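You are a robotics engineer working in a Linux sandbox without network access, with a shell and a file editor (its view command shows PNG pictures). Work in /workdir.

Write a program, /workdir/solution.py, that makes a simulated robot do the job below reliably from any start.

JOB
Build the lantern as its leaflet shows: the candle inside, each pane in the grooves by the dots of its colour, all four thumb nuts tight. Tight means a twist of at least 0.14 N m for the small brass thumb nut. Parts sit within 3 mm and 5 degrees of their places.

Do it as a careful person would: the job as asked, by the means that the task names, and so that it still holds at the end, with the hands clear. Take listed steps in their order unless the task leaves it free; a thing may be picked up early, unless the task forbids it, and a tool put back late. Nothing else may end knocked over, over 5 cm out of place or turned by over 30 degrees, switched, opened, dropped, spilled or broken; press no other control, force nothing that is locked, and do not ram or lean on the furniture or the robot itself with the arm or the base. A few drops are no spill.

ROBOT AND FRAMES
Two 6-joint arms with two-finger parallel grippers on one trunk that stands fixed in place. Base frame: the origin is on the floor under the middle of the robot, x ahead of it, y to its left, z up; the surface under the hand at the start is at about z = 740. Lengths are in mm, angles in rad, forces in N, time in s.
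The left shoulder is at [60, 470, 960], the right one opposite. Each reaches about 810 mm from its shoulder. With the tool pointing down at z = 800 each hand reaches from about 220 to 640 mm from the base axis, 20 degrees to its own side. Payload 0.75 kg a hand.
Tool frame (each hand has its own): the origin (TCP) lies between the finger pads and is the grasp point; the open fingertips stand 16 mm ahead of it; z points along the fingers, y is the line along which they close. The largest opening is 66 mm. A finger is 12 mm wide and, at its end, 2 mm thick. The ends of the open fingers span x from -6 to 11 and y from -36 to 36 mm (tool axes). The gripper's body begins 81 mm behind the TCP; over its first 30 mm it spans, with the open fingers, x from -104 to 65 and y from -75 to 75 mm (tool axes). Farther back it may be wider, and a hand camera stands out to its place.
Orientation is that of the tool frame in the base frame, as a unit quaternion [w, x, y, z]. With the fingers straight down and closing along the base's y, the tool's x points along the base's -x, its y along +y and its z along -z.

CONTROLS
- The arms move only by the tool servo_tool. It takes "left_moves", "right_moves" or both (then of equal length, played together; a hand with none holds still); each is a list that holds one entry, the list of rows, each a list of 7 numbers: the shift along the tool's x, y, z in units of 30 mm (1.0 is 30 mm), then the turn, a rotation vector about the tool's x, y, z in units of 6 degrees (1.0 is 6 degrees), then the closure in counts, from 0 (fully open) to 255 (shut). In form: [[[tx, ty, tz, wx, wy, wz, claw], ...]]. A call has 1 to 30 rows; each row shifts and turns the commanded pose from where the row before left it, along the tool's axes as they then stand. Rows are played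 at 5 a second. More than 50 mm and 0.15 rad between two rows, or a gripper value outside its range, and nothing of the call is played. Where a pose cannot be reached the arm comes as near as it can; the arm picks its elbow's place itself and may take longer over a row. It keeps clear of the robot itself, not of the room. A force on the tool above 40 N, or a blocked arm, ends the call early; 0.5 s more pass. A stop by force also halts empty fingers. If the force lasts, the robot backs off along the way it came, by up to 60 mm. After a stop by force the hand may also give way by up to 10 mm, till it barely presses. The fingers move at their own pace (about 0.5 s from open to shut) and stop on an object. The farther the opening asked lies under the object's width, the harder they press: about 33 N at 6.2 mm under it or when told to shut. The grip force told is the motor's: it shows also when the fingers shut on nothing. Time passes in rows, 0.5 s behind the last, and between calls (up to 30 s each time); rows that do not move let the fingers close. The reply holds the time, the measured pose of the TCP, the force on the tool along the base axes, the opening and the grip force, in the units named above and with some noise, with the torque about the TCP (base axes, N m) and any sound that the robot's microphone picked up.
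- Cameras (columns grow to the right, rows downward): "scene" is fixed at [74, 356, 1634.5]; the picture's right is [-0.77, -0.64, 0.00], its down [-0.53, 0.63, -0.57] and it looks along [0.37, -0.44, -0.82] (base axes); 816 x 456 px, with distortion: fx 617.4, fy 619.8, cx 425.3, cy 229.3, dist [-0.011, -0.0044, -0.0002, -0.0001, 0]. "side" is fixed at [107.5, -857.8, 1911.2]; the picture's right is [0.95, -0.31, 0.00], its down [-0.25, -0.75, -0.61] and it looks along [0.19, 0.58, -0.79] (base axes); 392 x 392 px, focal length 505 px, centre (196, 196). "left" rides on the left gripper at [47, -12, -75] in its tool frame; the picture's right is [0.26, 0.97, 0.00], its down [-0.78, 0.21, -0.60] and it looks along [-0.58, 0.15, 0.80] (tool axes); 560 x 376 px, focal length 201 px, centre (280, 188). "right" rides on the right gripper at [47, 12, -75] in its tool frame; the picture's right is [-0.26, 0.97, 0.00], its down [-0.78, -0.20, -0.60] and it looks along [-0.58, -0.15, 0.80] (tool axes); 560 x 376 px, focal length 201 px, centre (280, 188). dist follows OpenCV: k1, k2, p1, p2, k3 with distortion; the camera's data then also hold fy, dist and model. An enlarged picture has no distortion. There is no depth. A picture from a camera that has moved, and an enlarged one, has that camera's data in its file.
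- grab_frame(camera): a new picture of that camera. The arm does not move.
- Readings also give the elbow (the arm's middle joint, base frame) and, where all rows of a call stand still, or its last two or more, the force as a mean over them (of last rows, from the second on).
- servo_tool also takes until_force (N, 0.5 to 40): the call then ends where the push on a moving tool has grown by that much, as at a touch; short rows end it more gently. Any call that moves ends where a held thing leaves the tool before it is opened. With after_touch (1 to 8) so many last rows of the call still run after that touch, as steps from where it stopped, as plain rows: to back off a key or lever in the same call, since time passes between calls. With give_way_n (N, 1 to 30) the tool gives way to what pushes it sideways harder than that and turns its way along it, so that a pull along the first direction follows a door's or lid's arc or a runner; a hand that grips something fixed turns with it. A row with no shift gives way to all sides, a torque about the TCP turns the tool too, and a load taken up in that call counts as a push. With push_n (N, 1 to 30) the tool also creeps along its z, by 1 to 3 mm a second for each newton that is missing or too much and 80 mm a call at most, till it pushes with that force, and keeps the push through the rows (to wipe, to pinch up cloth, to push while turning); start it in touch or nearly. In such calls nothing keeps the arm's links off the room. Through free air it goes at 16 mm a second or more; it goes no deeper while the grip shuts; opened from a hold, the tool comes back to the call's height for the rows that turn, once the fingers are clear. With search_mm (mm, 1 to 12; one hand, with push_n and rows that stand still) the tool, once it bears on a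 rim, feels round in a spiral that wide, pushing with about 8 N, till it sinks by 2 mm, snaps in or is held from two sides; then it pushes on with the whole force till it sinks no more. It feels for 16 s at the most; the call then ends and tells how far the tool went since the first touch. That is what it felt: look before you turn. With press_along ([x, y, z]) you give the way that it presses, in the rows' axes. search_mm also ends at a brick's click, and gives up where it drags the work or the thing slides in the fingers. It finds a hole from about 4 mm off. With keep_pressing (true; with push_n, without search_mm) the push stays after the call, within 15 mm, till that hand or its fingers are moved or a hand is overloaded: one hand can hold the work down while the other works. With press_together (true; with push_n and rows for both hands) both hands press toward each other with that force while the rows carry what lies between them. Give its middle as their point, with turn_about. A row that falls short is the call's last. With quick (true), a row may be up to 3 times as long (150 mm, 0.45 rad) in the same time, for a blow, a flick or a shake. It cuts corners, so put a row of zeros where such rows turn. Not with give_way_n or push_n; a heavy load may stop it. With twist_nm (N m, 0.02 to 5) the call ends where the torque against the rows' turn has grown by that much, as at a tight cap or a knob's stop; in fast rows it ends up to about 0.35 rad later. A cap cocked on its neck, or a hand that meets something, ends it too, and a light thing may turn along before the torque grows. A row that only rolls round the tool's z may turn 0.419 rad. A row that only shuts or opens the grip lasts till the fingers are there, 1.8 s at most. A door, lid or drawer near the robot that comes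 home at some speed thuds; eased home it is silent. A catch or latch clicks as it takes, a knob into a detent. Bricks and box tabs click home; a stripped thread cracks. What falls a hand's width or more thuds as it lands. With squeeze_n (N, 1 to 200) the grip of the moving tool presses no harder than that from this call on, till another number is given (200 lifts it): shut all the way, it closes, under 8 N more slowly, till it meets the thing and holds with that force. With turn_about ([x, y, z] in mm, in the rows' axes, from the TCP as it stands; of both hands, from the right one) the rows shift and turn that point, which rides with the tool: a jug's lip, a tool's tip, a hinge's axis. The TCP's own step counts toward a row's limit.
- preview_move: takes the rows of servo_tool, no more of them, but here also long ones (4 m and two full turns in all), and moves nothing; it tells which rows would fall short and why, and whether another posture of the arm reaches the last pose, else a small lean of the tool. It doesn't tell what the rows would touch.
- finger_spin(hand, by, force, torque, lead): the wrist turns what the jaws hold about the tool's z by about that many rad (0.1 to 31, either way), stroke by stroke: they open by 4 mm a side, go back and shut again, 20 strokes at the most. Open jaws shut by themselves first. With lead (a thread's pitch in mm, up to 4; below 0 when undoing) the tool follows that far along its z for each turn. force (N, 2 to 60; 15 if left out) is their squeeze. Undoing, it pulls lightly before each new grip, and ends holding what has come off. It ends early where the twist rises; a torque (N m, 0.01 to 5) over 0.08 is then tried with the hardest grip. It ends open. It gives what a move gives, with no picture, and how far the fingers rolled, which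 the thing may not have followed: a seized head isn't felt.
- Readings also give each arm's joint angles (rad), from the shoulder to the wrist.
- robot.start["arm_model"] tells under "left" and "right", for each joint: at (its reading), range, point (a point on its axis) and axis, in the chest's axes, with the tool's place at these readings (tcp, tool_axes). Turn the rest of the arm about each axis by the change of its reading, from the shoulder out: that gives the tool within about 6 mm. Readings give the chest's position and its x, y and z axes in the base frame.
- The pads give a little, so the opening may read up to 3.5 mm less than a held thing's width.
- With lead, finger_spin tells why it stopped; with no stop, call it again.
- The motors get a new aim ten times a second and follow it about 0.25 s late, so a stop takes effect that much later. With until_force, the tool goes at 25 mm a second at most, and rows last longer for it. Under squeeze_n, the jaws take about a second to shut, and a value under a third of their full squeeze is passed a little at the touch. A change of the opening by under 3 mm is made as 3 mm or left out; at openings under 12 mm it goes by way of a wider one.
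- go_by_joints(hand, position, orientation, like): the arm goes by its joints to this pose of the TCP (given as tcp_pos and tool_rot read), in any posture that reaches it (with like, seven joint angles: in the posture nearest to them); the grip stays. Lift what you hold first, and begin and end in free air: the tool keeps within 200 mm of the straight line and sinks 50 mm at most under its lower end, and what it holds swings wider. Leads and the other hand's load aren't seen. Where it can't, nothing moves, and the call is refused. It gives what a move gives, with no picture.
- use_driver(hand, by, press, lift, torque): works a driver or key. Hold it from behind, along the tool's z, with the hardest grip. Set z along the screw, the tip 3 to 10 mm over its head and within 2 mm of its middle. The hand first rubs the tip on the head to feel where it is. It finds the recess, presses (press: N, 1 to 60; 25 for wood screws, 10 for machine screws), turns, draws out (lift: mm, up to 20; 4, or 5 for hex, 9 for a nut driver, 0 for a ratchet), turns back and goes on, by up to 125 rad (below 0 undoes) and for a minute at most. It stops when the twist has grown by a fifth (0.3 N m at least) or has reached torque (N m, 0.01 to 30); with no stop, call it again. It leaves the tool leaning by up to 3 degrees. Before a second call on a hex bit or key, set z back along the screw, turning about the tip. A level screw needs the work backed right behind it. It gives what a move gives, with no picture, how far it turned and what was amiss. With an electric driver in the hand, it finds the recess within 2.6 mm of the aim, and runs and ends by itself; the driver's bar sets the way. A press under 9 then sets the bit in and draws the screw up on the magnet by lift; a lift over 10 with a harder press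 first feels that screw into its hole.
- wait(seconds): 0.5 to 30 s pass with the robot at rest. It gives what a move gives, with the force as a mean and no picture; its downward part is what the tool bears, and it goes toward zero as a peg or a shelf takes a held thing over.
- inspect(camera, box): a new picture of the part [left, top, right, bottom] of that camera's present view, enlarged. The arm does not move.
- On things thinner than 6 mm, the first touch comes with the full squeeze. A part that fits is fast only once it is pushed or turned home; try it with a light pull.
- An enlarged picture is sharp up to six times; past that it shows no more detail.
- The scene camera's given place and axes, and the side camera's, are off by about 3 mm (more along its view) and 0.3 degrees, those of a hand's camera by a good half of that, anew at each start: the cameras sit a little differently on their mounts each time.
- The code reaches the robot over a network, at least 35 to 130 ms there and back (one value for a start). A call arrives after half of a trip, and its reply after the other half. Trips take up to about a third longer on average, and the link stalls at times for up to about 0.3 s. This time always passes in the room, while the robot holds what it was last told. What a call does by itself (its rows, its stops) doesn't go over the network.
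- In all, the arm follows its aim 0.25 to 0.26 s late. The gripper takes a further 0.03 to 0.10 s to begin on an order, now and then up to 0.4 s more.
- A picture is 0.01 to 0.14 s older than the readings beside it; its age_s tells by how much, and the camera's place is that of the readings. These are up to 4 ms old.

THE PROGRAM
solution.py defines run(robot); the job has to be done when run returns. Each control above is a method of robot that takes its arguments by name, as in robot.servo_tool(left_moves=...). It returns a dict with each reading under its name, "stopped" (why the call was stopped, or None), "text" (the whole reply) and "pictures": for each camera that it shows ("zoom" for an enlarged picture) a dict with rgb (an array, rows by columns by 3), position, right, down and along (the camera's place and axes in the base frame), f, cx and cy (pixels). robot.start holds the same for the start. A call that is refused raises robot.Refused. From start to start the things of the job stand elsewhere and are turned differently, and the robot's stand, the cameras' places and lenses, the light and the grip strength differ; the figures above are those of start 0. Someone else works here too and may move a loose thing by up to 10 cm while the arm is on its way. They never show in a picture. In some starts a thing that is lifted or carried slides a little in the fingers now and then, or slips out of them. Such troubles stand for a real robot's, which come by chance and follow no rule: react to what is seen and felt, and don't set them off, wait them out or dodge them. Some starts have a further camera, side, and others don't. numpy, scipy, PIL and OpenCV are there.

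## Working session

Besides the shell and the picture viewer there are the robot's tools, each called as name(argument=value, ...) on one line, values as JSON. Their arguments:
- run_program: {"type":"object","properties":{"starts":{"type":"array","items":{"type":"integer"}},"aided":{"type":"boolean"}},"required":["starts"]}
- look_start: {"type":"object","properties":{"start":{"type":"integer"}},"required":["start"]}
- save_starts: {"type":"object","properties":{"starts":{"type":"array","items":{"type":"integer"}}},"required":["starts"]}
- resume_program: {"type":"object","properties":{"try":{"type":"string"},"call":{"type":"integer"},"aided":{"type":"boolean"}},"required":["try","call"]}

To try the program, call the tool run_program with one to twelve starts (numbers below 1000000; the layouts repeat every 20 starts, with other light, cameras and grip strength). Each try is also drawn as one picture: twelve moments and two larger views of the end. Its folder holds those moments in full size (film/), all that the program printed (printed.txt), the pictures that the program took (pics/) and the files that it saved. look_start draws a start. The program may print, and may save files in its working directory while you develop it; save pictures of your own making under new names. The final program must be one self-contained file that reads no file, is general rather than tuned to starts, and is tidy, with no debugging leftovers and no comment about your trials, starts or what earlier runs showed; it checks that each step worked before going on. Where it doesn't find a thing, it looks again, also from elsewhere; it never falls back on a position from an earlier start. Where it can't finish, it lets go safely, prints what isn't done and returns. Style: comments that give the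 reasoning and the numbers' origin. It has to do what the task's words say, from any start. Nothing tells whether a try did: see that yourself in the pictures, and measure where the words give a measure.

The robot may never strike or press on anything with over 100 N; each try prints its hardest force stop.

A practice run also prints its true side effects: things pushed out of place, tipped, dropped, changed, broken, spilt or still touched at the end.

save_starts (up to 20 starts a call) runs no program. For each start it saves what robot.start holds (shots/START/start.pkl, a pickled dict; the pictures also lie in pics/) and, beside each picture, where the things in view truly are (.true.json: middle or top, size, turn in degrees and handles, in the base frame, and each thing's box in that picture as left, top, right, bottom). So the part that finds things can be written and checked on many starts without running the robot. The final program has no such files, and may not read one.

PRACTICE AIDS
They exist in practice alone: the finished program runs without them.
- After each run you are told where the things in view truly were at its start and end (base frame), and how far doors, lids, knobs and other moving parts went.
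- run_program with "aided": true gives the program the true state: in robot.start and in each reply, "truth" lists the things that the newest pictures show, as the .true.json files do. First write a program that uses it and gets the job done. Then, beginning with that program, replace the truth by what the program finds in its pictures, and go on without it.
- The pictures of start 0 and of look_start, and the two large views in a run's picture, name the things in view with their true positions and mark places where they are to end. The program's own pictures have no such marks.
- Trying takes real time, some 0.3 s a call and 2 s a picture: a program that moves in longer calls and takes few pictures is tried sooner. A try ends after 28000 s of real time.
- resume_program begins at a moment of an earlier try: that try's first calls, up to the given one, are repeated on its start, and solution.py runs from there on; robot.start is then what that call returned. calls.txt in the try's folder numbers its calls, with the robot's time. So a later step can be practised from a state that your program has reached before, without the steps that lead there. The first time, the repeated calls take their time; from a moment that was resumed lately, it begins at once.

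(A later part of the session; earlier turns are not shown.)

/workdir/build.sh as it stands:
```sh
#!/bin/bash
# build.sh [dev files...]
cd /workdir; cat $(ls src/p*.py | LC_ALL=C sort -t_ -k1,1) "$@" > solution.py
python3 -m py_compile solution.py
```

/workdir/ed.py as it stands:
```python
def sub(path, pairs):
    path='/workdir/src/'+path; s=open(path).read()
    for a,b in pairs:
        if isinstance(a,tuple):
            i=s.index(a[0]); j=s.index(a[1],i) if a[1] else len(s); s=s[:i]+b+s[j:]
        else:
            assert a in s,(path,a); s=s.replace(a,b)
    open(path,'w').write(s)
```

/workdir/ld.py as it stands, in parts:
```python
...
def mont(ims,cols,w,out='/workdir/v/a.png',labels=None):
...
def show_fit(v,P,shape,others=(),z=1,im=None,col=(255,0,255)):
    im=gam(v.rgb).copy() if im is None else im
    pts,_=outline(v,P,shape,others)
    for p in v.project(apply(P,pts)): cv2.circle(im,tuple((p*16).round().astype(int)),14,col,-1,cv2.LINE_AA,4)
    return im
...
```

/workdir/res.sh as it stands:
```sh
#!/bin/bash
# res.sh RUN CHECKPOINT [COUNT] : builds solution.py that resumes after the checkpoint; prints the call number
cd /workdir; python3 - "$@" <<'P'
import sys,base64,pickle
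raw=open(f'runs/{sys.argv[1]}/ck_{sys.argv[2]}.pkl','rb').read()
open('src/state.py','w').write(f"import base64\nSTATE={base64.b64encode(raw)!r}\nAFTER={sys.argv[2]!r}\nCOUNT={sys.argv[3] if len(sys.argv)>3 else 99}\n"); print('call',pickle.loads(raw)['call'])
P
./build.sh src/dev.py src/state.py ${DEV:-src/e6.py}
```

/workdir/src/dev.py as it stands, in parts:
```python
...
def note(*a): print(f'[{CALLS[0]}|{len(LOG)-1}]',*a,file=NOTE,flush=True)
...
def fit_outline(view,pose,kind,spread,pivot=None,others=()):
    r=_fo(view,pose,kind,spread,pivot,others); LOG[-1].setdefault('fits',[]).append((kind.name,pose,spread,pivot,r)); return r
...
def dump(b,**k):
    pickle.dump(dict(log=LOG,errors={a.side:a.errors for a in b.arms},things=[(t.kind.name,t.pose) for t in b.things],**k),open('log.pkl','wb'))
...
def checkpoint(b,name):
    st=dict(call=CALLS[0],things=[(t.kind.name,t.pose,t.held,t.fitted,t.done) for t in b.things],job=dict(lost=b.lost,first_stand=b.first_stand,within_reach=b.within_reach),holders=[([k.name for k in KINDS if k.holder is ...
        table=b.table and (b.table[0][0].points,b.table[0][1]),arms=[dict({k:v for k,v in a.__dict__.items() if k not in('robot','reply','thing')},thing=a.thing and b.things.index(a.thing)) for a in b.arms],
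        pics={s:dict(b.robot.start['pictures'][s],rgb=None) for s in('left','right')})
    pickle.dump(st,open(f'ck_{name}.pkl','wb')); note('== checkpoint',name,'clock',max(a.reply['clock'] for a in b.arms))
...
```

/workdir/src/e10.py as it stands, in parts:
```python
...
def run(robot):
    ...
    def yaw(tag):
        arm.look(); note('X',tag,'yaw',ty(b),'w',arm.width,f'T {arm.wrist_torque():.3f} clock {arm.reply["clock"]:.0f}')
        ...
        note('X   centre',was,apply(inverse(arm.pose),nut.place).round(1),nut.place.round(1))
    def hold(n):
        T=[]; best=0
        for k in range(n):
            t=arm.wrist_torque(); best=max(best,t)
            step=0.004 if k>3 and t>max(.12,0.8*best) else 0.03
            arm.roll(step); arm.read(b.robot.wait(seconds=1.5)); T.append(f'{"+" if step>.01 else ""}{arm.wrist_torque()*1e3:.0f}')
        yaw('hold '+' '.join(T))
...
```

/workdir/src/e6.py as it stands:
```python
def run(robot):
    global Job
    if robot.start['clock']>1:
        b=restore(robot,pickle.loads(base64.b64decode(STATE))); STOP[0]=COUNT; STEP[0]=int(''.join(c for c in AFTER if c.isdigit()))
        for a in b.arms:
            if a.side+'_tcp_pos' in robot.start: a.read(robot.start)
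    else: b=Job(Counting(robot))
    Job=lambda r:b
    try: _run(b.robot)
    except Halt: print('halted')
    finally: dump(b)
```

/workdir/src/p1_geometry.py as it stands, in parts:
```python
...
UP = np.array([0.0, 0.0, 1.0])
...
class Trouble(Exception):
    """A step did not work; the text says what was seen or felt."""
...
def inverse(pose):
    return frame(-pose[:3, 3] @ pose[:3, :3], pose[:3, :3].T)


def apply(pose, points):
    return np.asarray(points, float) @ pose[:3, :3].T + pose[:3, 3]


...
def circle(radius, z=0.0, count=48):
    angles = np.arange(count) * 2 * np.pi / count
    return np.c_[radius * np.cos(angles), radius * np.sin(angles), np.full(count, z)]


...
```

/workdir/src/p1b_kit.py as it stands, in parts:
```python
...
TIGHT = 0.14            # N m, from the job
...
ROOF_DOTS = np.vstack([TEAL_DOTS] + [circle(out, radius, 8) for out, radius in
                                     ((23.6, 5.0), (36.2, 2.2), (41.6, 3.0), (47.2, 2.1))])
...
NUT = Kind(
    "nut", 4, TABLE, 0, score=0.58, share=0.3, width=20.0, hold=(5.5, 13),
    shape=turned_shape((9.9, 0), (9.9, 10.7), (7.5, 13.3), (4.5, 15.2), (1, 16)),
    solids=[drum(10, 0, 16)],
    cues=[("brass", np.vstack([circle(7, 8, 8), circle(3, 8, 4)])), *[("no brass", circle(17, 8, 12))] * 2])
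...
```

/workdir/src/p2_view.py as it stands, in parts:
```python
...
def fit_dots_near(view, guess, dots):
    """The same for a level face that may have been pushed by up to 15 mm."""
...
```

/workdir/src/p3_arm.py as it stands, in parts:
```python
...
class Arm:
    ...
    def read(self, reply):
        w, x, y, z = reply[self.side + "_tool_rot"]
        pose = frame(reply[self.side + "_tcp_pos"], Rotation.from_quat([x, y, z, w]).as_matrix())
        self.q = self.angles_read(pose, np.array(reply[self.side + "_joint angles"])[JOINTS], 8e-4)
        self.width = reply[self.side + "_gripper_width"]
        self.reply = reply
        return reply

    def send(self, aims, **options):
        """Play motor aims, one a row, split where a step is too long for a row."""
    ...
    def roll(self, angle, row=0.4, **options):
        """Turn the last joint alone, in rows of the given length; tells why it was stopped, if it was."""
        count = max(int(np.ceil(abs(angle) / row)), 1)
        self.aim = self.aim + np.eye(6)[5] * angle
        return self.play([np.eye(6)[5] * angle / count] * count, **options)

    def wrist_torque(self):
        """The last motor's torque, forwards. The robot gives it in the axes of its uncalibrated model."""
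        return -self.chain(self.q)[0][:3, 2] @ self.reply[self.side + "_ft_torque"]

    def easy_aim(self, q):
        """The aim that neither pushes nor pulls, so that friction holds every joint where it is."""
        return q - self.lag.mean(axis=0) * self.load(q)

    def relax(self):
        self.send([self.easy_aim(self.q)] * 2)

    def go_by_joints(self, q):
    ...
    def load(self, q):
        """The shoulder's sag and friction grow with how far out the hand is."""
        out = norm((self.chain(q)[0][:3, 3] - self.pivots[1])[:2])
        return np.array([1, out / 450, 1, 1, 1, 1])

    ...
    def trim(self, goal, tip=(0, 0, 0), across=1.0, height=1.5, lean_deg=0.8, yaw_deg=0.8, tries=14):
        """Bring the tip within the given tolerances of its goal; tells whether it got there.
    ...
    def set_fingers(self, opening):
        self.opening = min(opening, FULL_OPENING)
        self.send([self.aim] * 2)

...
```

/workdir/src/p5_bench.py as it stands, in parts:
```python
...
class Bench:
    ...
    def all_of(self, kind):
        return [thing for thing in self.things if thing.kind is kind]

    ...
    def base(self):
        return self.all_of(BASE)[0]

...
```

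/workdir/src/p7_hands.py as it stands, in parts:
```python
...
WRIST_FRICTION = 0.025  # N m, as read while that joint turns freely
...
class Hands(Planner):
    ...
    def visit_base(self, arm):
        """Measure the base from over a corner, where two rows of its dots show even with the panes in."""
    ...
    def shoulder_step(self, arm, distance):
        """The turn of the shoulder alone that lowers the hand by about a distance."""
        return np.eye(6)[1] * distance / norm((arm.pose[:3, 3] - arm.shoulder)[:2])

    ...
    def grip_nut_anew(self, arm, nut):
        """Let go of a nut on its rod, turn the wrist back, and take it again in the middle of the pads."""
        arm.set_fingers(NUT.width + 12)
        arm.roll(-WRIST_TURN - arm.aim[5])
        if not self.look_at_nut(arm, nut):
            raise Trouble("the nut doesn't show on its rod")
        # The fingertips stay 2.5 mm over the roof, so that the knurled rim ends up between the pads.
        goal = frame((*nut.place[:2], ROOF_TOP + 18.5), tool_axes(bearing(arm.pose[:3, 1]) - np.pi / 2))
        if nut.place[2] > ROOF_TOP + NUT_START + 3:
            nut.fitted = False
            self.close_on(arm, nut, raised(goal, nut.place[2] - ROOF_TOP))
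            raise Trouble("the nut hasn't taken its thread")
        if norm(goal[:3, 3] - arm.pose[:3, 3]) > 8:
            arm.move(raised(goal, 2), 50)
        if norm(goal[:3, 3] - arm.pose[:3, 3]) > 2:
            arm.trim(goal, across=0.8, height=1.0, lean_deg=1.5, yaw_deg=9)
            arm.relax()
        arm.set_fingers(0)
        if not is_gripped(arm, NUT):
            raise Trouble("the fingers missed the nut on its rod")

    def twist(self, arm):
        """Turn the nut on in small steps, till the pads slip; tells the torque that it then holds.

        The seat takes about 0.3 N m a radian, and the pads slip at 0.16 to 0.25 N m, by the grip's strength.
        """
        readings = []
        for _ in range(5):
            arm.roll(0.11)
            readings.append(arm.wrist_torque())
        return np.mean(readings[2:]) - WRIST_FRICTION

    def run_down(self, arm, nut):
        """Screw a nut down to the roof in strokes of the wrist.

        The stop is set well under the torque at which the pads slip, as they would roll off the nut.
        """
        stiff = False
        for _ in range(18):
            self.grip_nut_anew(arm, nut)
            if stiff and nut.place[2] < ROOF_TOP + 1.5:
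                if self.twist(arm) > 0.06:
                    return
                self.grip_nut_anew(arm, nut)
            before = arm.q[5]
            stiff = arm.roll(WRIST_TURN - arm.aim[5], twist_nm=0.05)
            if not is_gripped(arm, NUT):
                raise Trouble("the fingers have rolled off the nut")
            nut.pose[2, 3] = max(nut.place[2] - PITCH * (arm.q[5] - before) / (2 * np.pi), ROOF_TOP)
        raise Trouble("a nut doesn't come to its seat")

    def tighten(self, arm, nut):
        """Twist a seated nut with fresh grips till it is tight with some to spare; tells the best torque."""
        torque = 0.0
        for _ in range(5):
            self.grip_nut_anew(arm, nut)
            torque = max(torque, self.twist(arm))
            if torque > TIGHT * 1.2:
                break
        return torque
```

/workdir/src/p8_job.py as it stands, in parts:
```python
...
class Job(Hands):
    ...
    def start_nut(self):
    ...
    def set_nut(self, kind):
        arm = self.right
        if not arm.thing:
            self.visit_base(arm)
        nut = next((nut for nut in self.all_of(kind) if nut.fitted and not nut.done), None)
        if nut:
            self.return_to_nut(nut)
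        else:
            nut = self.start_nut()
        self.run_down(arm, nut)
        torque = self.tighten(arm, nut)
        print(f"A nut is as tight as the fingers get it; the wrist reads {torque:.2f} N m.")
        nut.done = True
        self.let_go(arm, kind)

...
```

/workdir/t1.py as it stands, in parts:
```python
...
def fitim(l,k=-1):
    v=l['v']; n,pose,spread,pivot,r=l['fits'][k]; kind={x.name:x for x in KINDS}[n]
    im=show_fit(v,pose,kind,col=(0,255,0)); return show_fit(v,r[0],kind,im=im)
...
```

```bash
cd /workdir && python3 - <<'P'
import glob,re,numpy as np
for f in sorted(glob.glob('runs/02[567]_start*/note.txt')):
    v=np.array([[float(m.group(1)),float(m.group(2))] for m in re.finditer(r'twist (\S+) w \S+ grip (\S+)',open(f).read())])
    if len(v): print(f[5:16],len(v),'grip %.1f'%v[:,1].mean(),'T mean %.3f sd %.3f min %.3f max %.3f ratio %.4f'%(v[:,0].mean(),v[:,0].std(),v[:,0].min(),v[:,0].max(),v[:,0].mean()/v[:,1].mean()))
P
grep -h "left_grip_force\|right_grip_force" runs/027_start52/calls.txt | head -2; head -c 600 runs/027_start52/calls.txt
```

```text
025_start40 3 grip 28.8 T mean 0.154 sd 0.014 min 0.134 max 0.165 ratio 0.0053
025_start41 26 grip 24.0 T mean 0.126 sd 0.020 min 0.093 max 0.173 ratio 0.0052
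025_start42 14 grip 27.9 T mean 0.146 sd 0.035 min 0.096 max 0.228 ratio 0.0052
025_start43 10 grip 32.1 T mean 0.150 sd 0.021 min 0.126 max 0.195 ratio 0.0047
025_start45 3 grip 23.0 T mean 0.117 sd 0.023 min 0.096 max 0.149 ratio 0.0051
025_start46 21 grip 22.1 T mean 0.131 sd 0.020 min 0.091 max 0.160 ratio 0.0060
025_start47 2 grip 33.1 T mean 0.244 sd 0.009 min 0.236 max 0.253 ratio 0.0074
027_start48 22 grip 23.9 T mean 0.126 sd 0.020 min 0.095 max 0.168 ratio 0.0053
027_start49 15 grip 33.1 T mean 0.153 sd 0.044 min 0.002 max 0.204 ratio 0.0046
027_start50 9 grip 33.3 T mean 0.199 sd 0.030 min 0.164 max 0.271 ratio 0.0060
027_start51 20 grip 25.0 T mean 0.132 sd 0.034 min 0.076 max 0.187 ratio 0.0053
027_start52 24 grip 20.0 T mean 0.131 sd 0.020 min 0.083 max 0.165 ratio 0.0066
027_start53 8 grip 32.9 T mean 0.196 sd 0.036 min 0.154 max 0.263 ratio 0.0060
027_start55 6 grip 33.2 T mean 0.215 sd 0.021 min 0.182 max 0.249 ratio 0.0065
027_start57 15 grip 33.0 T mean 0.171 sd 0.026 min 0.130 max 0.220 ratio 0.0052
027_start59 24 grip 22.1 T mean 0.121 sd 0.017 min 0.100 max 0.160 ratio 0.0055
1 2.2 s go_by_joints
2 3.7 s go_by_joints
3 6.6 s servo_tool
4 6.7 s inspect
5 8.3 s inspect
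6 11.4 s servo_tool
7 11.5 s inspect
8 19.2 s servo_tool
9 20.4 s servo_tool
10 20.5 s inspect
11 25.0 s servo_tool
12 25.0 s inspect
13 28.3 s servo_tool
14 28.3 s inspect
15 32.9 s servo_tool
16 33.0 s inspect
17 36.9 s servo_tool
18 37.0 s inspect
19 40.3 s servo_tool
20 40.4 s inspect
21 44.8 s servo_tool
22 44.9 s inspect
23 50.0 s servo_tool
24 55.9 s servo_tool
25 56.0 s inspect
26 60.5 s servo_tool
27 60.5 s inspect
28 65.3 s servo_tool
29 65.4 s inspect
30 69.9 s servo_tool
31 70.0 s inspect
3
```

```bash
cd /workdir
python3 - <<'P'
s=open('/workdir/src/e10.py').read()
s=s[:s.index('    def hold(n)')]
s+='''    def base():
        t=[t for t in b.robot.truth if 'roof' in t['name']]; return t and (t[0]['centre'],t[0]['yaw'])
    def lean(n,speed,gain=2,down=0.5):
        start=arm.q.copy(); P0=arm.pose; T=[]; D=[]; ref=start+b.shoulder_step(arm,down)
        for k in range(n):
            aim=arm.easy_aim(ref)-gain*(arm.q-ref); aim[5]=arm.aim[5]+speed*3.5+(.03 if k==0 else 0)
            arm.send(np.linspace(arm.aim,aim,16)[1:]); T.append(f'{arm.wrist_torque()*1e3:.0f}'); D.append((arm.pose-P0)[:3,3].round(1))
        yaw(f'lean {speed} T '+' '.join(T)+f' drift {D[1]} {D[n//2]} {D[-1]} {base()}')
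    try:
        b.visit_base(arm); nut=b.start_nut()
        b.run_down(arm,nut); yaw(f'seated {base()}'); checkpoint(b,'17seated')
        for speed in (.008,.008,.03,.03,.008,.06,.06):
            b.grip_nut_anew(arm,nut); lean(14 if speed<.05 else 7,speed)
        b.grip_nut_anew(arm,nut); yaw(f'end {base()}')
    finally: dump(b)
'''
open('/workdir/src/e10.py','w').write(s)
P
DEV=src/e10.py ./res.sh 027_start52 17nut
```

```text
call 692
```

resume_program(try="027_start52", call=692, aided=true)

```text
start 52: the program crashed; ended at 1211 s after 116 calls; force stops 0; side effects: none; picture: runs/034_start52/film.png
truly, at the start (base frame, mm): weighted lantern base middle [462.0, -113.0, 812.0], turned 84.0 degrees; grooved post middle [500.0, -266.0, 800.0], turned -92.0 degrees; grooved post middle [498.0, -318.0, 800.0], turned -92.0 degrees; grooved post middle [496.0, -370.0, 800.0], turned -92.0 degrees; grooved post middle [494.0, -422.0, 800.0], turned -92.0 degrees; red pane middle [414.0, 187.0, 798.0], turned -7.0 degrees; yellow pane middle [420.0, 236.0, 798.0], turned -7.0 degrees; blue pane middle [401.0, 87.0, 798.0], turned -7.0 degrees; green pane middle [407.0, 137.0, 798.0], turned -7.0 degrees; battery candle middle [326.0, -45.0, 761.0], turned -59.0 degrees; lantern roof middle [368.0, -395.0, 759.0], turned -93.0 degrees; small brass thumb nut middle [340.0, -147.0, 748.0], turned 99.0 degrees; small brass thumb nut middle [277.0, -218.0, 748.0], turned 121.0 degrees; small brass thumb nut middle [393.0, -223.0, 748.0], turned 81.0 degrees; small brass thumb nut middle [313.0, -280.0, 748.0], turned -44.0 degrees; pane holder middle [410.0, 162.0, 753.0], turned -97.0 degrees
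truly, at the end (base frame, mm): weighted lantern base middle [411.0, -181.0, 812.0], turned 101.0 degrees; grooved post middle [374.0, -235.0, 812.0], turned -82.0 degrees; grooved post middle [356.0, -143.0, 812.0], turned -167.0 degrees; grooved post middle [466.0, -218.0, 812.0], turned -170.0 degrees; grooved post middle [448.0, -126.0, 812.0], turned -167.0 degrees; red pane middle [457.0, -172.0, 814.0], turned -80.0 degrees; yellow pane middle [402.0, -135.0, 814.0], turned 10.0 degrees; blue pane middle [365.0, -190.0, 814.0], turned 101.0 degrees; green pane middle [419.0, -227.0, 814.0], turned 11.0 degrees; lantern roof middle [411.0, -180.0, 885.0], turned -79.0 degrees; small brass thumb nut middle [448.0, -126.0, 884.0], turned -78.0 degrees; small brass thumb nut middle [277.0, -218.0, 748.0], turned 121.0 degrees; small brass thumb nut middle [442.0, -305.0, 748.0], turned 99.0 degrees; small brass thumb nut middle [466.0, -218.0, 884.0], turned -20.0 degrees; post holder middle [497.0, -346.0, 753.0], turned -92.0 degrees; leaflet middle [646.0, -90.0, 873.0], turned -90.0 degrees
Traceback (most recent call last):
  File "solution.py", line 2340, in run
    b.grip_nut_anew(arm,nut); lean(14 if speed<.05 else 7,speed)
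                              ~~~~^^^^^^^^^^^^^^^^^^^^^^^^^^^^^^
  File "solution.py", line 2334, in lean
    arm.send(np.linspace(arm.aim,aim,16)[1:]); T.append(f'{arm.wrist_torque()*1e3:.0f}'); D.append((arm.pose-P0)[:3,3].round(1))
    ~~~~~~~~^^^^^^^^^^^^^^^^^^^^^^^^^^^^^^^^^
  File "solution.py", line 729, in send
    raise Trouble(f"the {self.side} arm's move ended early: {stop}")
<run_path>.Trouble: the right arm's move ended early: stopped in row 15 (right hand): the held thing left the tool; the commanded pose is now the measured one
```

```bash
cd /workdir && grep " X \|!!\|twist\|anew" runs/034_start52/note.txt | tail -19 | cut -c1-260
```

```text
[730|8] grip_nut_anew [ 479.  -146.2  880.2] in hand [-0.2 -0.4 14.1] w 18.7 [0.78]
[735|9] grip_nut_anew [ 478.4 -148.2  879.1] in hand [-1.   0.1 15.5] w 18.7 [0.78]
[740|10] grip_nut_anew [ 478.9 -148.4  878.9] in hand [-1.2  0.8 15.6] w 19.1 [0.76]
[745|11] grip_nut_anew [ 479.4 -147.8  878. ] in hand [ 0.3 -0.8 16. ] w 18.7 [0.76]
[750|12] grip_nut_anew [ 479.8 -148.1  877.2] in hand [-0.3 -0.5 17.2] w 18.7 [0.74]
[755|13] grip_nut_anew [ 479.7 -148.9  876.5] in hand [-1.4  0.2 17.9] w 18.7 [0.71]
[760|14] grip_nut_anew [ 480.1 -148.9  876.3] in hand [-0.4 -0.  18.6] w 19.1 [0.74]
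[761|14] !! servo_tool ['stopped in row 10 (right hand): the torque grew by the amount asked; the commanded pose is now the measured one']
[765|15] grip_nut_anew [ 480.2 -149.9  876.1] in hand [-1.3 -0.3 17.3] w 18.7 [0.72]
[770|15] twist 0.139 w 18.7 grip 20.3
[771|16] X seated ([410.0, -140.0, 885.0], -59.0) yaw 63.0 w 18.7 T 0.125 clock 1115
[775|17] grip_nut_anew [ 479.7 -151.7  876. ] in hand [-2.3  0.  17.3] w 18.7 [0.75]
[790|18] X lean 0.008 T 119 126 15 110 16 86 91 147 140 64 90 87 169 15 drift [ 0.  -0.1  0.3] [ 0.4 -1.1  2.8] [ 1.3 -5.3  4.1] ([410.0, -142.0, 886.0], -60.0) yaw 59.0 w 18.7 T 0.015 clock 1170
[799|19] grip_nut_anew [ 487.  -155.4  876. ] in hand [-0.4  0.1 19.7] w 18.7 [0.69]
[808|19] !! servo_tool ['stopped in row 15 (right hand): the held thing left the tool; the commanded pose is now the measured one']
```

```bash
cd /workdir && python3 - <<'P'
s=open('/workdir/src/e10.py').read()
s=s[:s.index('    def lean(n')]
s+='''    def lean(n,speed,gain=0.4,down=0.0):
        start=arm.q.copy(); P0=arm.pose; T=[]; D=[]; ref=start+b.shoulder_step(arm,down); a0=arm.aim.copy()
        for k in range(n):
            aim=arm.aim-gain*(arm.q-ref); aim[5]=arm.aim[5]+speed*3.5+(.03 if k==0 else 0)
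            arm.send(np.linspace(arm.aim,aim,16)[1:]); T.append(f'{arm.wrist_torque()*1e3:.0f}'); D.append((arm.pose-P0)[:3,3].round(1))
            note('Y',D[-1],'dq',((arm.q-start)*1e3).round()[:5],'lag',((arm.q-arm.aim)*1e3).round()[:5],T[-1],arm.width)
        yaw(f'lean {speed} {gain} T '+' '.join(T)+f' drift {D[1]} {D[n//2]} {D[-1]} {base()}')
    try:
        nut=[n for n in b.all_of(NUT) if n.fitted and not n.done][0]
        for speed,gain in ((.008,0),(.008,.4),(.03,.4),(.008,.4),(.03,.4)):
            b.grip_nut_anew(arm,nut); lean(12 if speed<.02 else 6,speed,gain)
        b.grip_nut_anew(arm,nut); yaw(f'end {base()}')
    finally: dump(b)
'''
open('/workdir/src/e10.py','w').write(s)
P
DEV=src/e10.py ./res.sh 034_start52 17seated
```

```text
call 771
```

resume_program(try="034_start52", call=771, aided=true)

```text
start 52: the program ran to its end; ended at 1348 s after 115 calls; force stops 0; side effects: lantern nut3 is still touched; picture: runs/035_start52/film.png
truly, at the start (base frame, mm): weighted lantern base middle [462.0, -113.0, 812.0], turned 84.0 degrees; grooved post middle [500.0, -266.0, 800.0], turned -92.0 degrees; grooved post middle [498.0, -318.0, 800.0], turned -92.0 degrees; grooved post middle [496.0, -370.0, 800.0], turned -92.0 degrees; grooved post middle [494.0, -422.0, 800.0], turned -92.0 degrees; red pane middle [414.0, 187.0, 798.0], turned -7.0 degrees; yellow pane middle [420.0, 236.0, 798.0], turned -7.0 degrees; blue pane middle [401.0, 87.0, 798.0], turned -7.0 degrees; green pane middle [407.0, 137.0, 798.0], turned -7.0 degrees; battery candle middle [326.0, -45.0, 761.0], turned -59.0 degrees; lantern roof middle [368.0, -395.0, 759.0], turned -93.0 degrees; small brass thumb nut middle [340.0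, -147.0, 748.0], turned 99.0 degrees; small brass thumb nut middle [277.0, -218.0, 748.0], turned 121.0 degrees; small brass thumb nut middle [393.0, -223.0, 748.0], turned 81.0 degrees; small brass thumb nut middle [313.0, -280.0, 748.0], turned -44.0 degrees; pane holder middle [410.0, 162.0, 753.0], turned -97.0 degrees
truly, at the end (base frame, mm): weighted lantern base middle [412.0, -142.0, 812.0], turned 120.0 degrees; grooved post middle [395.0, -206.0, 812.0], turned -63.0 degrees; grooved post middle [347.0, -125.0, 812.0], turned -147.0 degrees; grooved post middle [476.0, -159.0, 812.0], turned -151.0 degrees; grooved post middle [429.0, -78.0, 812.0], turned -148.0 degrees; red pane middle [452.0, -118.0, 814.0], turned -60.0 degrees; yellow pane middle [388.0, -102.0, 814.0], turned 30.0 degrees; blue pane middle [372.0, -165.0, 814.0], turned 121.0 degrees; green pane middle [435.0, -183.0, 814.0], turned 30.0 degrees; lantern roof middle [411.0, -141.0, 885.0], turned -60.0 degrees; small brass thumb nut middle [429.0, -78.0, 884.0], turned -59.0 degrees; small brass thumb nut middle [277.0, -218.0, 748.0], turned 121.0 degrees; small brass thumb nut middle [442.0, -305.0, 748.0], turned 99.0 degrees; small brass thumb nut middle [476.0, -159.0, 884.0], turned -9.0 degrees; leaflet middle [646.0, -90.0, 873.0], turned -90.0 degrees; post holder middle [497.0, -344.0, 753.0], turned -92.0 degrees
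```

```bash
cd /workdir && grep " X \| Y \|!!\|twist\|anew" runs/035_start52/note.txt | cut -c1-200
```

```text
[775|0] grip_nut_anew [ 479.7 -151.7  876. ] in hand [-2.6  0.  17.6] w 18.7 [0.72]
[776|0] Y [ 0.1 -0.   0.1] dq [-0.  0. -1.  1.  1.] lag [-1.  1.  2. -3. -2.] 150 18.7
[777|0] Y [ 0.3 -0.   0.1] dq [-1.  1. -2.  2.  1.] lag [-2.  1.  1. -2. -1.] 113 18.7
[778|0] Y [ 0.3 -0.1  0.1] dq [-1.  1. -2.  2.  1.] lag [-2.  1.  1. -2. -1.] 134 18.7
[779|0] Y [ 0.4 -0.1  0.1] dq [-1.  1. -1.  1.  0.] lag [-2.  1.  1. -3. -2.] 111 18.7
[780|0] Y [ 0.4 -0.1  0.1] dq [-2.  0. -1.  3.  0.] lag [-3.  1.  1. -1. -2.] 113 18.7
[781|0] Y [ 0.4 -0.4 -0.1] dq [-2.  1. -1.  2.  1.] lag [-3.  1.  2. -2. -2.] 89 18.7
[782|0] Y [ 0.5 -0.4 -0.1] dq [-2.  1. -2.  3.  1.] lag [-3.  1.  1. -1. -1.] 130 18.7
[783|0] Y [ 0.5 -0.4 -0.1] dq [-2.  1. -2.  3.  1.] lag [-3.  1.  1. -1. -1.] 161 18.7
[784|0] Y [ 0.5 -0.4 -0.1] dq [-2.  1. -1.  1.  0.] lag [-3.  1.  1. -3. -2.] 141 18.7
[785|0] Y [ 0.6 -0.5 -0.1] dq [-2.  1. -1.  2.  1.] lag [-3.  1.  1. -2. -2.] 123 18.7
[786|0] Y [ 0.6 -0.6 -0.1] dq [-3.  1. -2.  3.  2.] lag [-4.  2.  0. -1. -0.] 172 18.7
[787|0] Y [ 0.6 -0.6 -0.1] dq [-3.  1. -1.  3.  1.] lag [-4.  1.  1. -1. -2.] 183 18.7
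[788|1] X lean 0.008 0 T 150 113 134 111 113 89 130 161 141 123 172 183 drift [ 0.3 -0.   0.1] [ 0.5 -0.4 -0.1] [ 0.6 -0.6 -0.1] ([410.0, -140.0, 885.0], -59.0) yaw 60.0 w 18.7 T 0.184 clock 1163
[792|2] grip_nut_anew [ 479.4 -151.5  876. ] in hand [-2.9 -0.1 17.8] w 18.7 [0.74]
[793|2] Y [ 0.1 -0.1 -0. ] dq [ 0.  0. -1. -1.  1.] lag [-2.  1. -0. -3.  0.] 108 18.7
[794|2] Y [-0.  -0.2 -0. ] dq [-0. -0.  1. -0. -0.] lag [-2.  1.  1. -2. -0.] 188 18.7
[795|2] Y [ 0.1 -0.2 -0. ] dq [-1. -0.  0.  1. -0.] lag [-2.  1.  1. -2. -0.] 141 18.7
[796|2] Y [ 0.2 -0.2 -0. ] dq [-0. -0.  0. -1. -0.] lag [-2.  1.  1. -3. -1.] 100 18.7
[797|2] Y [ 0.4 -0.3  0.1] dq [-2.  0. -1.  2.  0.] lag [-4.  1.  0. -1. -0.] 140 18.7
[798|2] Y [ 0.4 -0.4  0.1] dq [-1. -0. -0.  0. -0.] lag [-4.  1.  1. -2. -1.] 92 18.7
[799|2] Y [ 0.5 -0.5  0.1] dq [-2. -0. -0.  1. -0.] lag [-5.  1.  1. -1. -1.] 65 18.7
[800|2] Y [ 0.6 -0.5  0.1] dq [-2. -1.  1.  0. -2.] lag [-5.  0.  2. -2. -2.] 91 18.7
[801|2] Y [ 0.6 -0.5  0.1] dq [-1. -0.  0. -1. -1.] lag [-6.  0.  1. -2. -2.] 131 18.7
[802|2] Y [ 0.6 -0.6  0.1] dq [-2. -1.  1.  1. -2.] lag [-7. -0.  2. -1. -3.] 131 18.7
[803|2] Y [ 0.6 -0.6  0.1] dq [-2. -1.  1.  1. -1.] lag [-8. -1.  2. -1. -3.] 67 18.7
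[804|2] Y [ 0.6 -0.6  0.1] dq [-1. -1.  1. -1. -1.] lag [-8. -1.  3. -2. -4.] 133 18.7
[805|3] X lean 0.008 0.4 T 108 188 141 100 140 92 65 91 131 131 67 133 drift [-0.  -0.2 -0. ] [ 0.5 -0.5  0.1] [ 0.6 -0.6  0.1] ([410.0, -140.0, 885.0], -59.0) yaw 57.0 w 18.7 T 0.133 clock 1210
[809|4] grip_nut_anew [ 479.9 -151.3  876. ] in hand [-2.2 -0.3 18.1] w 19.1 [0.75]
[810|4] Y [ 0.4 -0.1  0.1] dq [-0. -0.  0. -1. -2.] lag [-7. -1.  2. -1. -3.] 179 18.7
[811|4] Y [ 0.8 -0.3 -0.1] dq [-1. -2.  3. -0. -6.] lag [-8. -2.  5. -1. -8.] 142 18.7
[812|4] Y [ 0.9 -0.6  0. ] dq [-2. -1.  2. -1. -4.] lag [-9. -2.  4. -2. -8.] 162 18.7
[813|4] Y [ 0.6 -1.5  0.4] dq [-2. -1.  0. -3.  2.] lag [-10.  -3.   4.  -5.  -4.] 173 18.7
[814|4] Y [ 1.1 -1.8  0.4] dq [-3. -0. -1. -4.  3.] lag [-12.  -2.   2.  -6.  -3.] 170 18.7
[815|4] Y [ 2.4 -2.4  0.4] dq [-5.  0. -2. -4.  1.] lag [-15.  -2.   1.  -8.  -4.] 131 18.4
[816|5] X lean 0.03 0.4 T 179 142 162 173 170 131 drift [ 0.8 -0.3 -0.1] [ 0.6 -1.5  0.4] [ 2.4 -2.4  0.4] ([410.0, -140.0, 885.0], -59.0) yaw 54.0 w 18.4 T 0.132 clock 1235
[835|6] grip_nut_anew [ 480.1 -152.7  876. ] in hand [-0.8  0.5 21.1] w 19.1 [0.79]
[836|6] Y [-0.3 -1.   0.3] dq [-2. -1.  0.  2.  4.] lag [-10.  20.   3.   1.  -3.] 135 19.1
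[837|6] Y [-0.2 -1.4  0.1] dq [-3. -3.  5.  3. -1.] lag [-12.  17.   8.   3.  -7.] 155 19.1
[838|6] Y [-0.3 -1.5  0.4] dq [-2. -5.  7.  0. -2.] lag [-12.  14.  12.   2.  -8.] 171 19.1
[839|6] Y [ 0.  -1.9  0.3] dq [-3. -6.  9. -1. -5.] lag [-14.  11.  17.   1. -12.] 111 18.7
[840|6] Y [-0.3 -2.3  0.8] dq [-3. -6.  8. -1. -1.] lag [-15.   9.  20.   1. -10.] 125 18.7
[841|6] Y [-0.4 -2.   1. ] dq [-2. -6.  8. -1. -1.] lag [-16.   6.  23.   1. -10.] 146 18.7
[842|6] Y [-1.1 -0.2  2.8] dq [ 2. -7.  2. -3.  4.] lag [-12.   3.  20.  -2.  -6.] 136 18.7
[843|6] Y [-1.3  1.   3.3] dq [ 4. -7.  0. -3.  4.] lag [-9.  1. 19. -3. -4.] 100 18.7
[844|6] Y [-0.9  1.2  3.5] dq [ 4. -6. -1. -3.  3.] lag [-8. -2. 18. -5. -4.] 59 18.7
[845|6] Y [0.4 2.2 3.4] dq [ 3. -6. -1. -1. -4.] lag [ -7.  -3.  17.  -4. -10.] 129 18.7
[846|6] Y [0.8 1.3 2.6] dq [ 1. -5.  1. -0. -7.] lag [ -8.  -5.  19.  -4. -14.] 61 18.7
[847|6] Y [1.3 0.5 2.4] dq [ 0. -5.  1. -2. -6.] lag [ -8.  -7.  19.  -6. -16.] 82 18.7
[848|7] X lean 0.008 0.4 T 135 155 171 111 125 146 136 100 59 129 61 82 drift [-0.2 -1.4  0.1] [-1.1 -0.2  2.8] [1.3 0.5 2.4] ([410.0, -140.0, 885.0], -59.0) yaw 53.0 w 18.7 T 0.082 clock 1297
[867|8] grip_nut_anew [ 481.2 -152.5  876. ] in hand [-0.2 -1.1 18.3] w 19.1 [0.74]
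[868|8] Y [-0.9 -2.  -0.2] dq [-1. -2.  4. -4.  5.] lag [ -8.  10.  17.  -5. -13.] 138 19.1
[869|8] Y [-0.5 -1.8  0.2] dq [-0. -3.  5. -5.  1.] lag [ -8.   8.  20.  -8. -14.] 139 18.7
[870|8] Y [-0.2 -1.9  0.9] dq [-2. -3.  3. -3.  4.] lag [ -9.   6.  19.  -8. -11.] 79 18.7
[871|8] Y [ 0.  -1.5  1.3] dq [-2. -4.  2. -1.  3.] lag [-10.   5.  20.  -7. -11.] 158 18.7
[872|8] Y [-0.5 -1.1  1.9] dq [ 0. -4.  1. -4.  6.] lag [ -9.   3.  19. -10.  -7.] 168 18.7
[873|8] Y [ 0.  -0.9  1.9] dq [-1. -5.  2. -0.  1.] lag [-10.   0.  21.  -8.  -9.] 203 18.7
[874|9] X lean 0.03 0.4 T 138 139 79 158 168 203 drift [-0.5 -1.8  0.2] [ 0.  -1.5  1.3] [ 0.  -0.9  1.9] ([411.0, -141.0, 885.0], -60.0) yaw 51.0 w 18.7 T 0.203 clock 1337
[885|10] grip_nut_anew [ 480.9 -154.6  876. ] in hand [ 0.3 -0.2 18.8] w 19.1 [0.68]
[886|11] X end ([411.0, -141.0, 885.0], -60.0) yaw 51.0 w 19.1 T 0.003 clock 1348
```

```bash
cd /workdir
python3 - <<'P'
from ed import sub
sub('p3_arm.py',[("""    def relax(self):
        self.send([self.easy_aim(self.q)] * 2)
""","""    def relax(self, sinking=False):
        \"\"\"Take all push off the joints. During long work the shoulder creeps up unless it is close to sinking.\"\"\"
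        aim = self.easy_aim(self.q)
        if sinking:
            aim[1] = self.q[1] - (self.lag[0, 1] + 0.002) * self.load(self.q)[1]
        self.send([aim] * 2)
""")])
sub('p7_hands.py',[
("""            arm.trim(goal, across=0.8, height=1.0, lean_deg=1.5, yaw_deg=9)
            arm.relax()
        arm.set_fingers(0)
""","""            arm.trim(goal, across=0.8, height=1.0, lean_deg=1.5, yaw_deg=9)
        arm.relax(sinking=True)
        arm.set_fingers(0)
"""),
(("    def twist(self, arm):","    def run_down"),'''    def twist(self, arm):
        """Turn on for 20 s, so slowly that the pads only just slip on a seated nut; tells the mean torque."""
        readings = []
        for _ in range(8):
            arm.roll(0.075, row=0.0076)
            readings.append(arm.wrist_torque())
        return np.mean(readings[1:]) - WRIST_FRICTION

'''),
(("    def tighten(self, arm, nut):",None),'''    def tighten(self, arm, nut):
        """Twist a seated nut with fresh grips till it is tight with a quarter to spare.

        The pads slip at 0.11 to 0.22 N m, by the grip's strength. While they do, the nut goes on settling,
        by about 7 % of that torque in 20 s. Tells the torque that was read, and the tightness that this makes.
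        """
        torques = []
        for count in range(1, 15):
            self.grip_nut_anew(arm, nut)
            torques.append(self.twist(arm))
            tightness = np.mean(torques) * (1 + 0.07 * count)
            if tightness > 1.25 * TIGHT:
                break
        return np.mean(torques), tightness
''')])
sub('p8_job.py',[("""        torque = self.tighten(arm, nut)
        print(f"A nut is as tight as the fingers get it; the wrist reads {torque:.2f} N m.")
""","""        torque, tightness = self.tighten(arm, nut)
        print(f"A nut was twisted with {torque:.2f} N m, and has settled to an estimated {tightness:.2f} N m.")
        if tightness < TIGHT:
            raise Trouble("a nut isn't tight")
""")])
P
cat ld.py t1.py; cat src/p1_geometry.py | sed -n 1,148p | grep "^def \|^class \|^[A-Z_]* =" 
```

```text
import pickle,glob,sys
exec(''.join(open(f).read() for f in sorted(glob.glob('/workdir/src/p*.py'),key=lambda f:f.split('_')[0])))
np.set_printoptions(precision=2,suppress=True,linewidth=200)
def mkview(d):
    v=View.__new__(View); v.__dict__.update(d)
    if v.rgb.ndim<3: v.rgb=cv2.imdecode(v.rgb,1)
    return v
def load(run):
    D=pickle.load(open(f'/workdir/runs/{run}/log.pkl','rb'))
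    for l in D['log']: l['v']=mkview(l['view'])
    return D
def tagged(D,tag): return [l['v'] for l in D['log'] if l['tag']==tag]
def mont(ims,cols,w,out='/workdir/v/a.png',labels=None):
    o=[]
    for i,im in enumerate(ims):
        if im.ndim==2: im=np.dstack([np.clip(im*255 if im.max()<=1.001 else im,0,255).astype(np.uint8)]*3)
        h=int(round(im.shape[0]*w/im.shape[1]))
        im=cv2.resize(np.ascontiguousarray(im[...,::-1]),(w,h),interpolation=cv2.INTER_AREA if w<im.shape[1] else cv2.INTER_CUBIC)
        cv2.putText(im,str(labels[i] if labels else i),(4,14),0,0.5,(0,255,255),1); o.append(im)
    H=max(i.shape[0] for i in o); o=[np.pad(i,((0,H-i.shape[0]),(0,0),(0,0))) for i in o]
    while len(o)%cols: o.append(np.zeros_like(o[0]))
    cv2.imwrite(out,np.vstack([np.hstack(o[k:k+cols]) for k in range(0,len(o),cols)]))
def gam(im,g=0.6): return (255*(im/255.)**g).astype(np.uint8)
def tru(D,name):
    return [upright(*t['centre'],np.radians(t['yaw'])) for t in D['start']['truth'] if name in t['name'] and 'holder' not in t['name'].replace(name,'')]
def grid(flat,half,scale,step=10,col=(255,0,255)):
    im=np.ascontiguousarray(flat); ov=im.copy()
    for k in np.arange(-int(half/step)*step,half+.1,step):
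        p=int(round((k+half)*scale)); cv2.line(ov,(p,0),(p,im.shape[0]),col,1); cv2.line(ov,(0,p),(im.shape[1],p),col,1)
    im=cv2.addWeighted(im,.65,ov,.35,0)
    for k in np.arange(-int(half/step)*step,half+.1,step):
        p=int(round((k+half)*scale)); cv2.putText(im,'%g'%k,(p-8,im.shape[0]-4),0,.38,(0,255,0),1); cv2.putText(im,'%g'%k,(0,p+4),0,.38,(0,255,0),1)
    return im
def draw(v,segs,col=(255,0,255),im=None,z=1):
    im=cv2.resize(v.rgb,None,fx=z,fy=z,interpolation=cv2.INTER_CUBIC) if im is None else im
    for s in segs:
        p=((v.project(s)+.5)*z-.5)*16
        cv2.polylines(im,[p.round().astype(np.int32)],False,col,1,cv2.LINE_AA,4)
    return im
def show_fit(v,P,shape,others=(),z=1,im=None,col=(255,0,255)):
    im=gam(v.rgb).copy() if im is None else im
    pts,_=outline(v,P,shape,others)
    for p in v.project(apply(P,pts)): cv2.circle(im,tuple((p*16).round().astype(int)),14,col,-1,cv2.LINE_AA,4)
    return im
import json
def layout(n):
    th={}
    for f in glob.glob(f'/workdir/shots/{n%20}/pics/000_*.true.json'):
        for t in json.load(open(f))['things']: th[(t['name'],tuple(t['centre']))]=t
    out={}
    for t in th.values():
        for key,k in KEYS.items():
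            if key in t['name'] and 'holder' not in t['name']: out.setdefault(k,[]).append(upright(*t['centre'][:2],k.level,np.radians(t['yaw'])))
    return out
KEYS={'lantern base':BASE,'lantern roof':ROOF,'grooved post':POST,'small brass thumb':NUT,'battery candle':CANDLE,**{c+' pane':k for c,k in PANES.items()}}
from ld import *
def fitim(l,k=-1):
    v=l['v']; n,pose,spread,pivot,r=l['fits'][k]; kind={x.name:x for x in KINDS}[n]
    im=show_fit(v,pose,kind,col=(0,255,0)); return show_fit(v,r[0],kind,im=im)
if __name__=='__main__':
    D=load('025_start41'); L=D['log']; ims=[fitim(L[i]) for i in (249,250)]
    D=load('025_start44'); L=D['log']; ims+=[fitim(L[i]) for i in (143,144,146,148,150,153,157)]
    mont(ims,3,500,labels=[249,250,143,144,146,148,150,153,157])
UP = np.array([0.0, 0.0, 1.0])
POINTING_DOWN = np.diag([-1.0, 1.0, -1.0])
class Trouble(Exception):
def turn(vector):
def turn_vector(matrix):
def about_z(angle):
def frame(position=(0, 0, 0), axes=None):
def upright(x, y, z, yaw=0.0):
def inverse(pose):
def apply(pose, points):
def nudged(pose, step):
def raised(pose, height):
def yaw_of(pose):
def lean_of(pose):
def norm(vectors):
def unit(vectors):
def bearing(vector):
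def wrapped(angle, period=2 * np.pi):
def angle_about(axis, a, b):
def tool_axes(heading, tilt=0.0):
def between(a, b, share):
def corners(low, high):
def circle(radius, z=0.0, count=48):
def turned_shape(*rings):
class Solid:
def gap_between(a, pose_a, b, pose_b):
```

```bash
cd /workdir && cat > t2.py <<'P'
from t1 import *
import dataclasses
D=load('031_start52'); L=[l for l in D['log'] if l['tag']=='round']
def nutkind(shape=None,marks=None): return dataclasses.replace(NUT,shape=NUT.shape if shape is None else shape,marks=marks)
rim=lambda r,z:np.array([(p,np.cross(UP,p),UP) for p in circle(r,z,48)])
ims=[]
for name,K in (('plain',nutkind()),('rim',nutkind(marks=rim(9.1,11)))):
  out=[]
  for a,b in zip(L[::2],L[1::2]):
    roof,c=fit_dots_near(a['v'],b['roof'],ROOF_DOTS); v=b['v']
    P,s=fit_outline(v,b['nut'],K,(2,2,.01,0,0,0)); P2,s2=fit_outline(v,b['nut'],K,(2,2,2,0,0,0))
    r=apply(inverse(roof),P[:3,3]); r2=apply(inverse(roof),P2[:3,3]); ax=(inverse(roof)@v.tool)[:2,:2]
    out.append((r,ax,r2)); print(name,c,r,round(s,2),r2,round(s2,2),apply(inverse(v.tool),P[:3,3]))
    if name=='plain': ims.append(show_fit(v,P,K))
  A=np.vstack([np.c_[np.eye(2),o[1]] for o in out]); 
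  for j in (0,2): print(np.linalg.lstsq(A,np.concatenate([o[j][:2] for o in out]),rcond=None)[:2])
D2=load('033_start52'); ims=ims[:4]+[fitim(l) for l in D2['log'][:9] if 'fits' in l and l['fits'][0][2][1]<.5][:2]
mont(ims,3,520)
P
python3 t2.py
```

```text
plain 11 [ 47.26 -48.01   0.39] 0.72 [ 46.81 -47.74  -0.39] 0.78 [-0.15  0.43 17.71]
plain 11 [ 47.53 -48.23   0.86] 0.79 [ 47.54 -47.59  -0.07] 0.77 [-0.02  0.26 17.41]
plain 5 [ 47.46 -47.72  -0.04] 0.81 [ 47.55 -47.7   -0.18] 0.78 [-0.57 -0.44 17.75]
plain 9 [ 47.18 -47.64   0.58] 0.71 [ 47.38 -47.86   0.14] 0.71 [ 0.51  0.28 17.51]
plain 13 [ 47.52 -47.64   0.6 ] 0.69 [ 47.48 -48.03   0.02] 0.74 [ 0.12 -0.4  17.31]
plain 10 [ 47.65 -47.7    0.54] 0.79 [ 47.37 -47.77   0.13] 0.83 [ 0.48 -0.36 17.26]
(array([ 47.42, -47.82,   0.16,   0.07]), array([0.27]))
(array([ 47.36, -47.78,  -0.2 ,  -0.02]), array([0.26]))
rim 11 [ 47.16 -48.     0.39] 0.66 [ 46.78 -47.75  -0.35] 0.68 [-0.25  0.45 17.71]
rim 11 [ 47.49 -48.14   0.86] 0.64 [ 47.48 -47.51  -0.15] 0.66 [-0.11  0.27 17.41]
rim 5 [ 47.57 -47.72  -0.04] 0.7 [ 47.73 -47.65  -0.35] 0.73 [-0.66 -0.51 17.75]
rim 9 [ 47.22 -47.72   0.58] 0.63 [ 47.49 -47.97   0.01] 0.61 [ 0.43  0.22 17.51]
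rim 13 [ 47.5  -47.79   0.6 ] 0.68 [ 47.46 -48.03   0.14] 0.67 [-0.03 -0.43 17.31]
rim 10 [ 47.58 -47.72   0.54] 0.71 [ 47.31 -47.8    0.1 ] 0.76 [ 0.41 -0.37 17.26]
(array([ 47.42, -47.85,   0.06,   0.05]), array([0.29]))
(array([ 47.39, -47.78,  -0.28,  -0.04]), array([0.22]))
```

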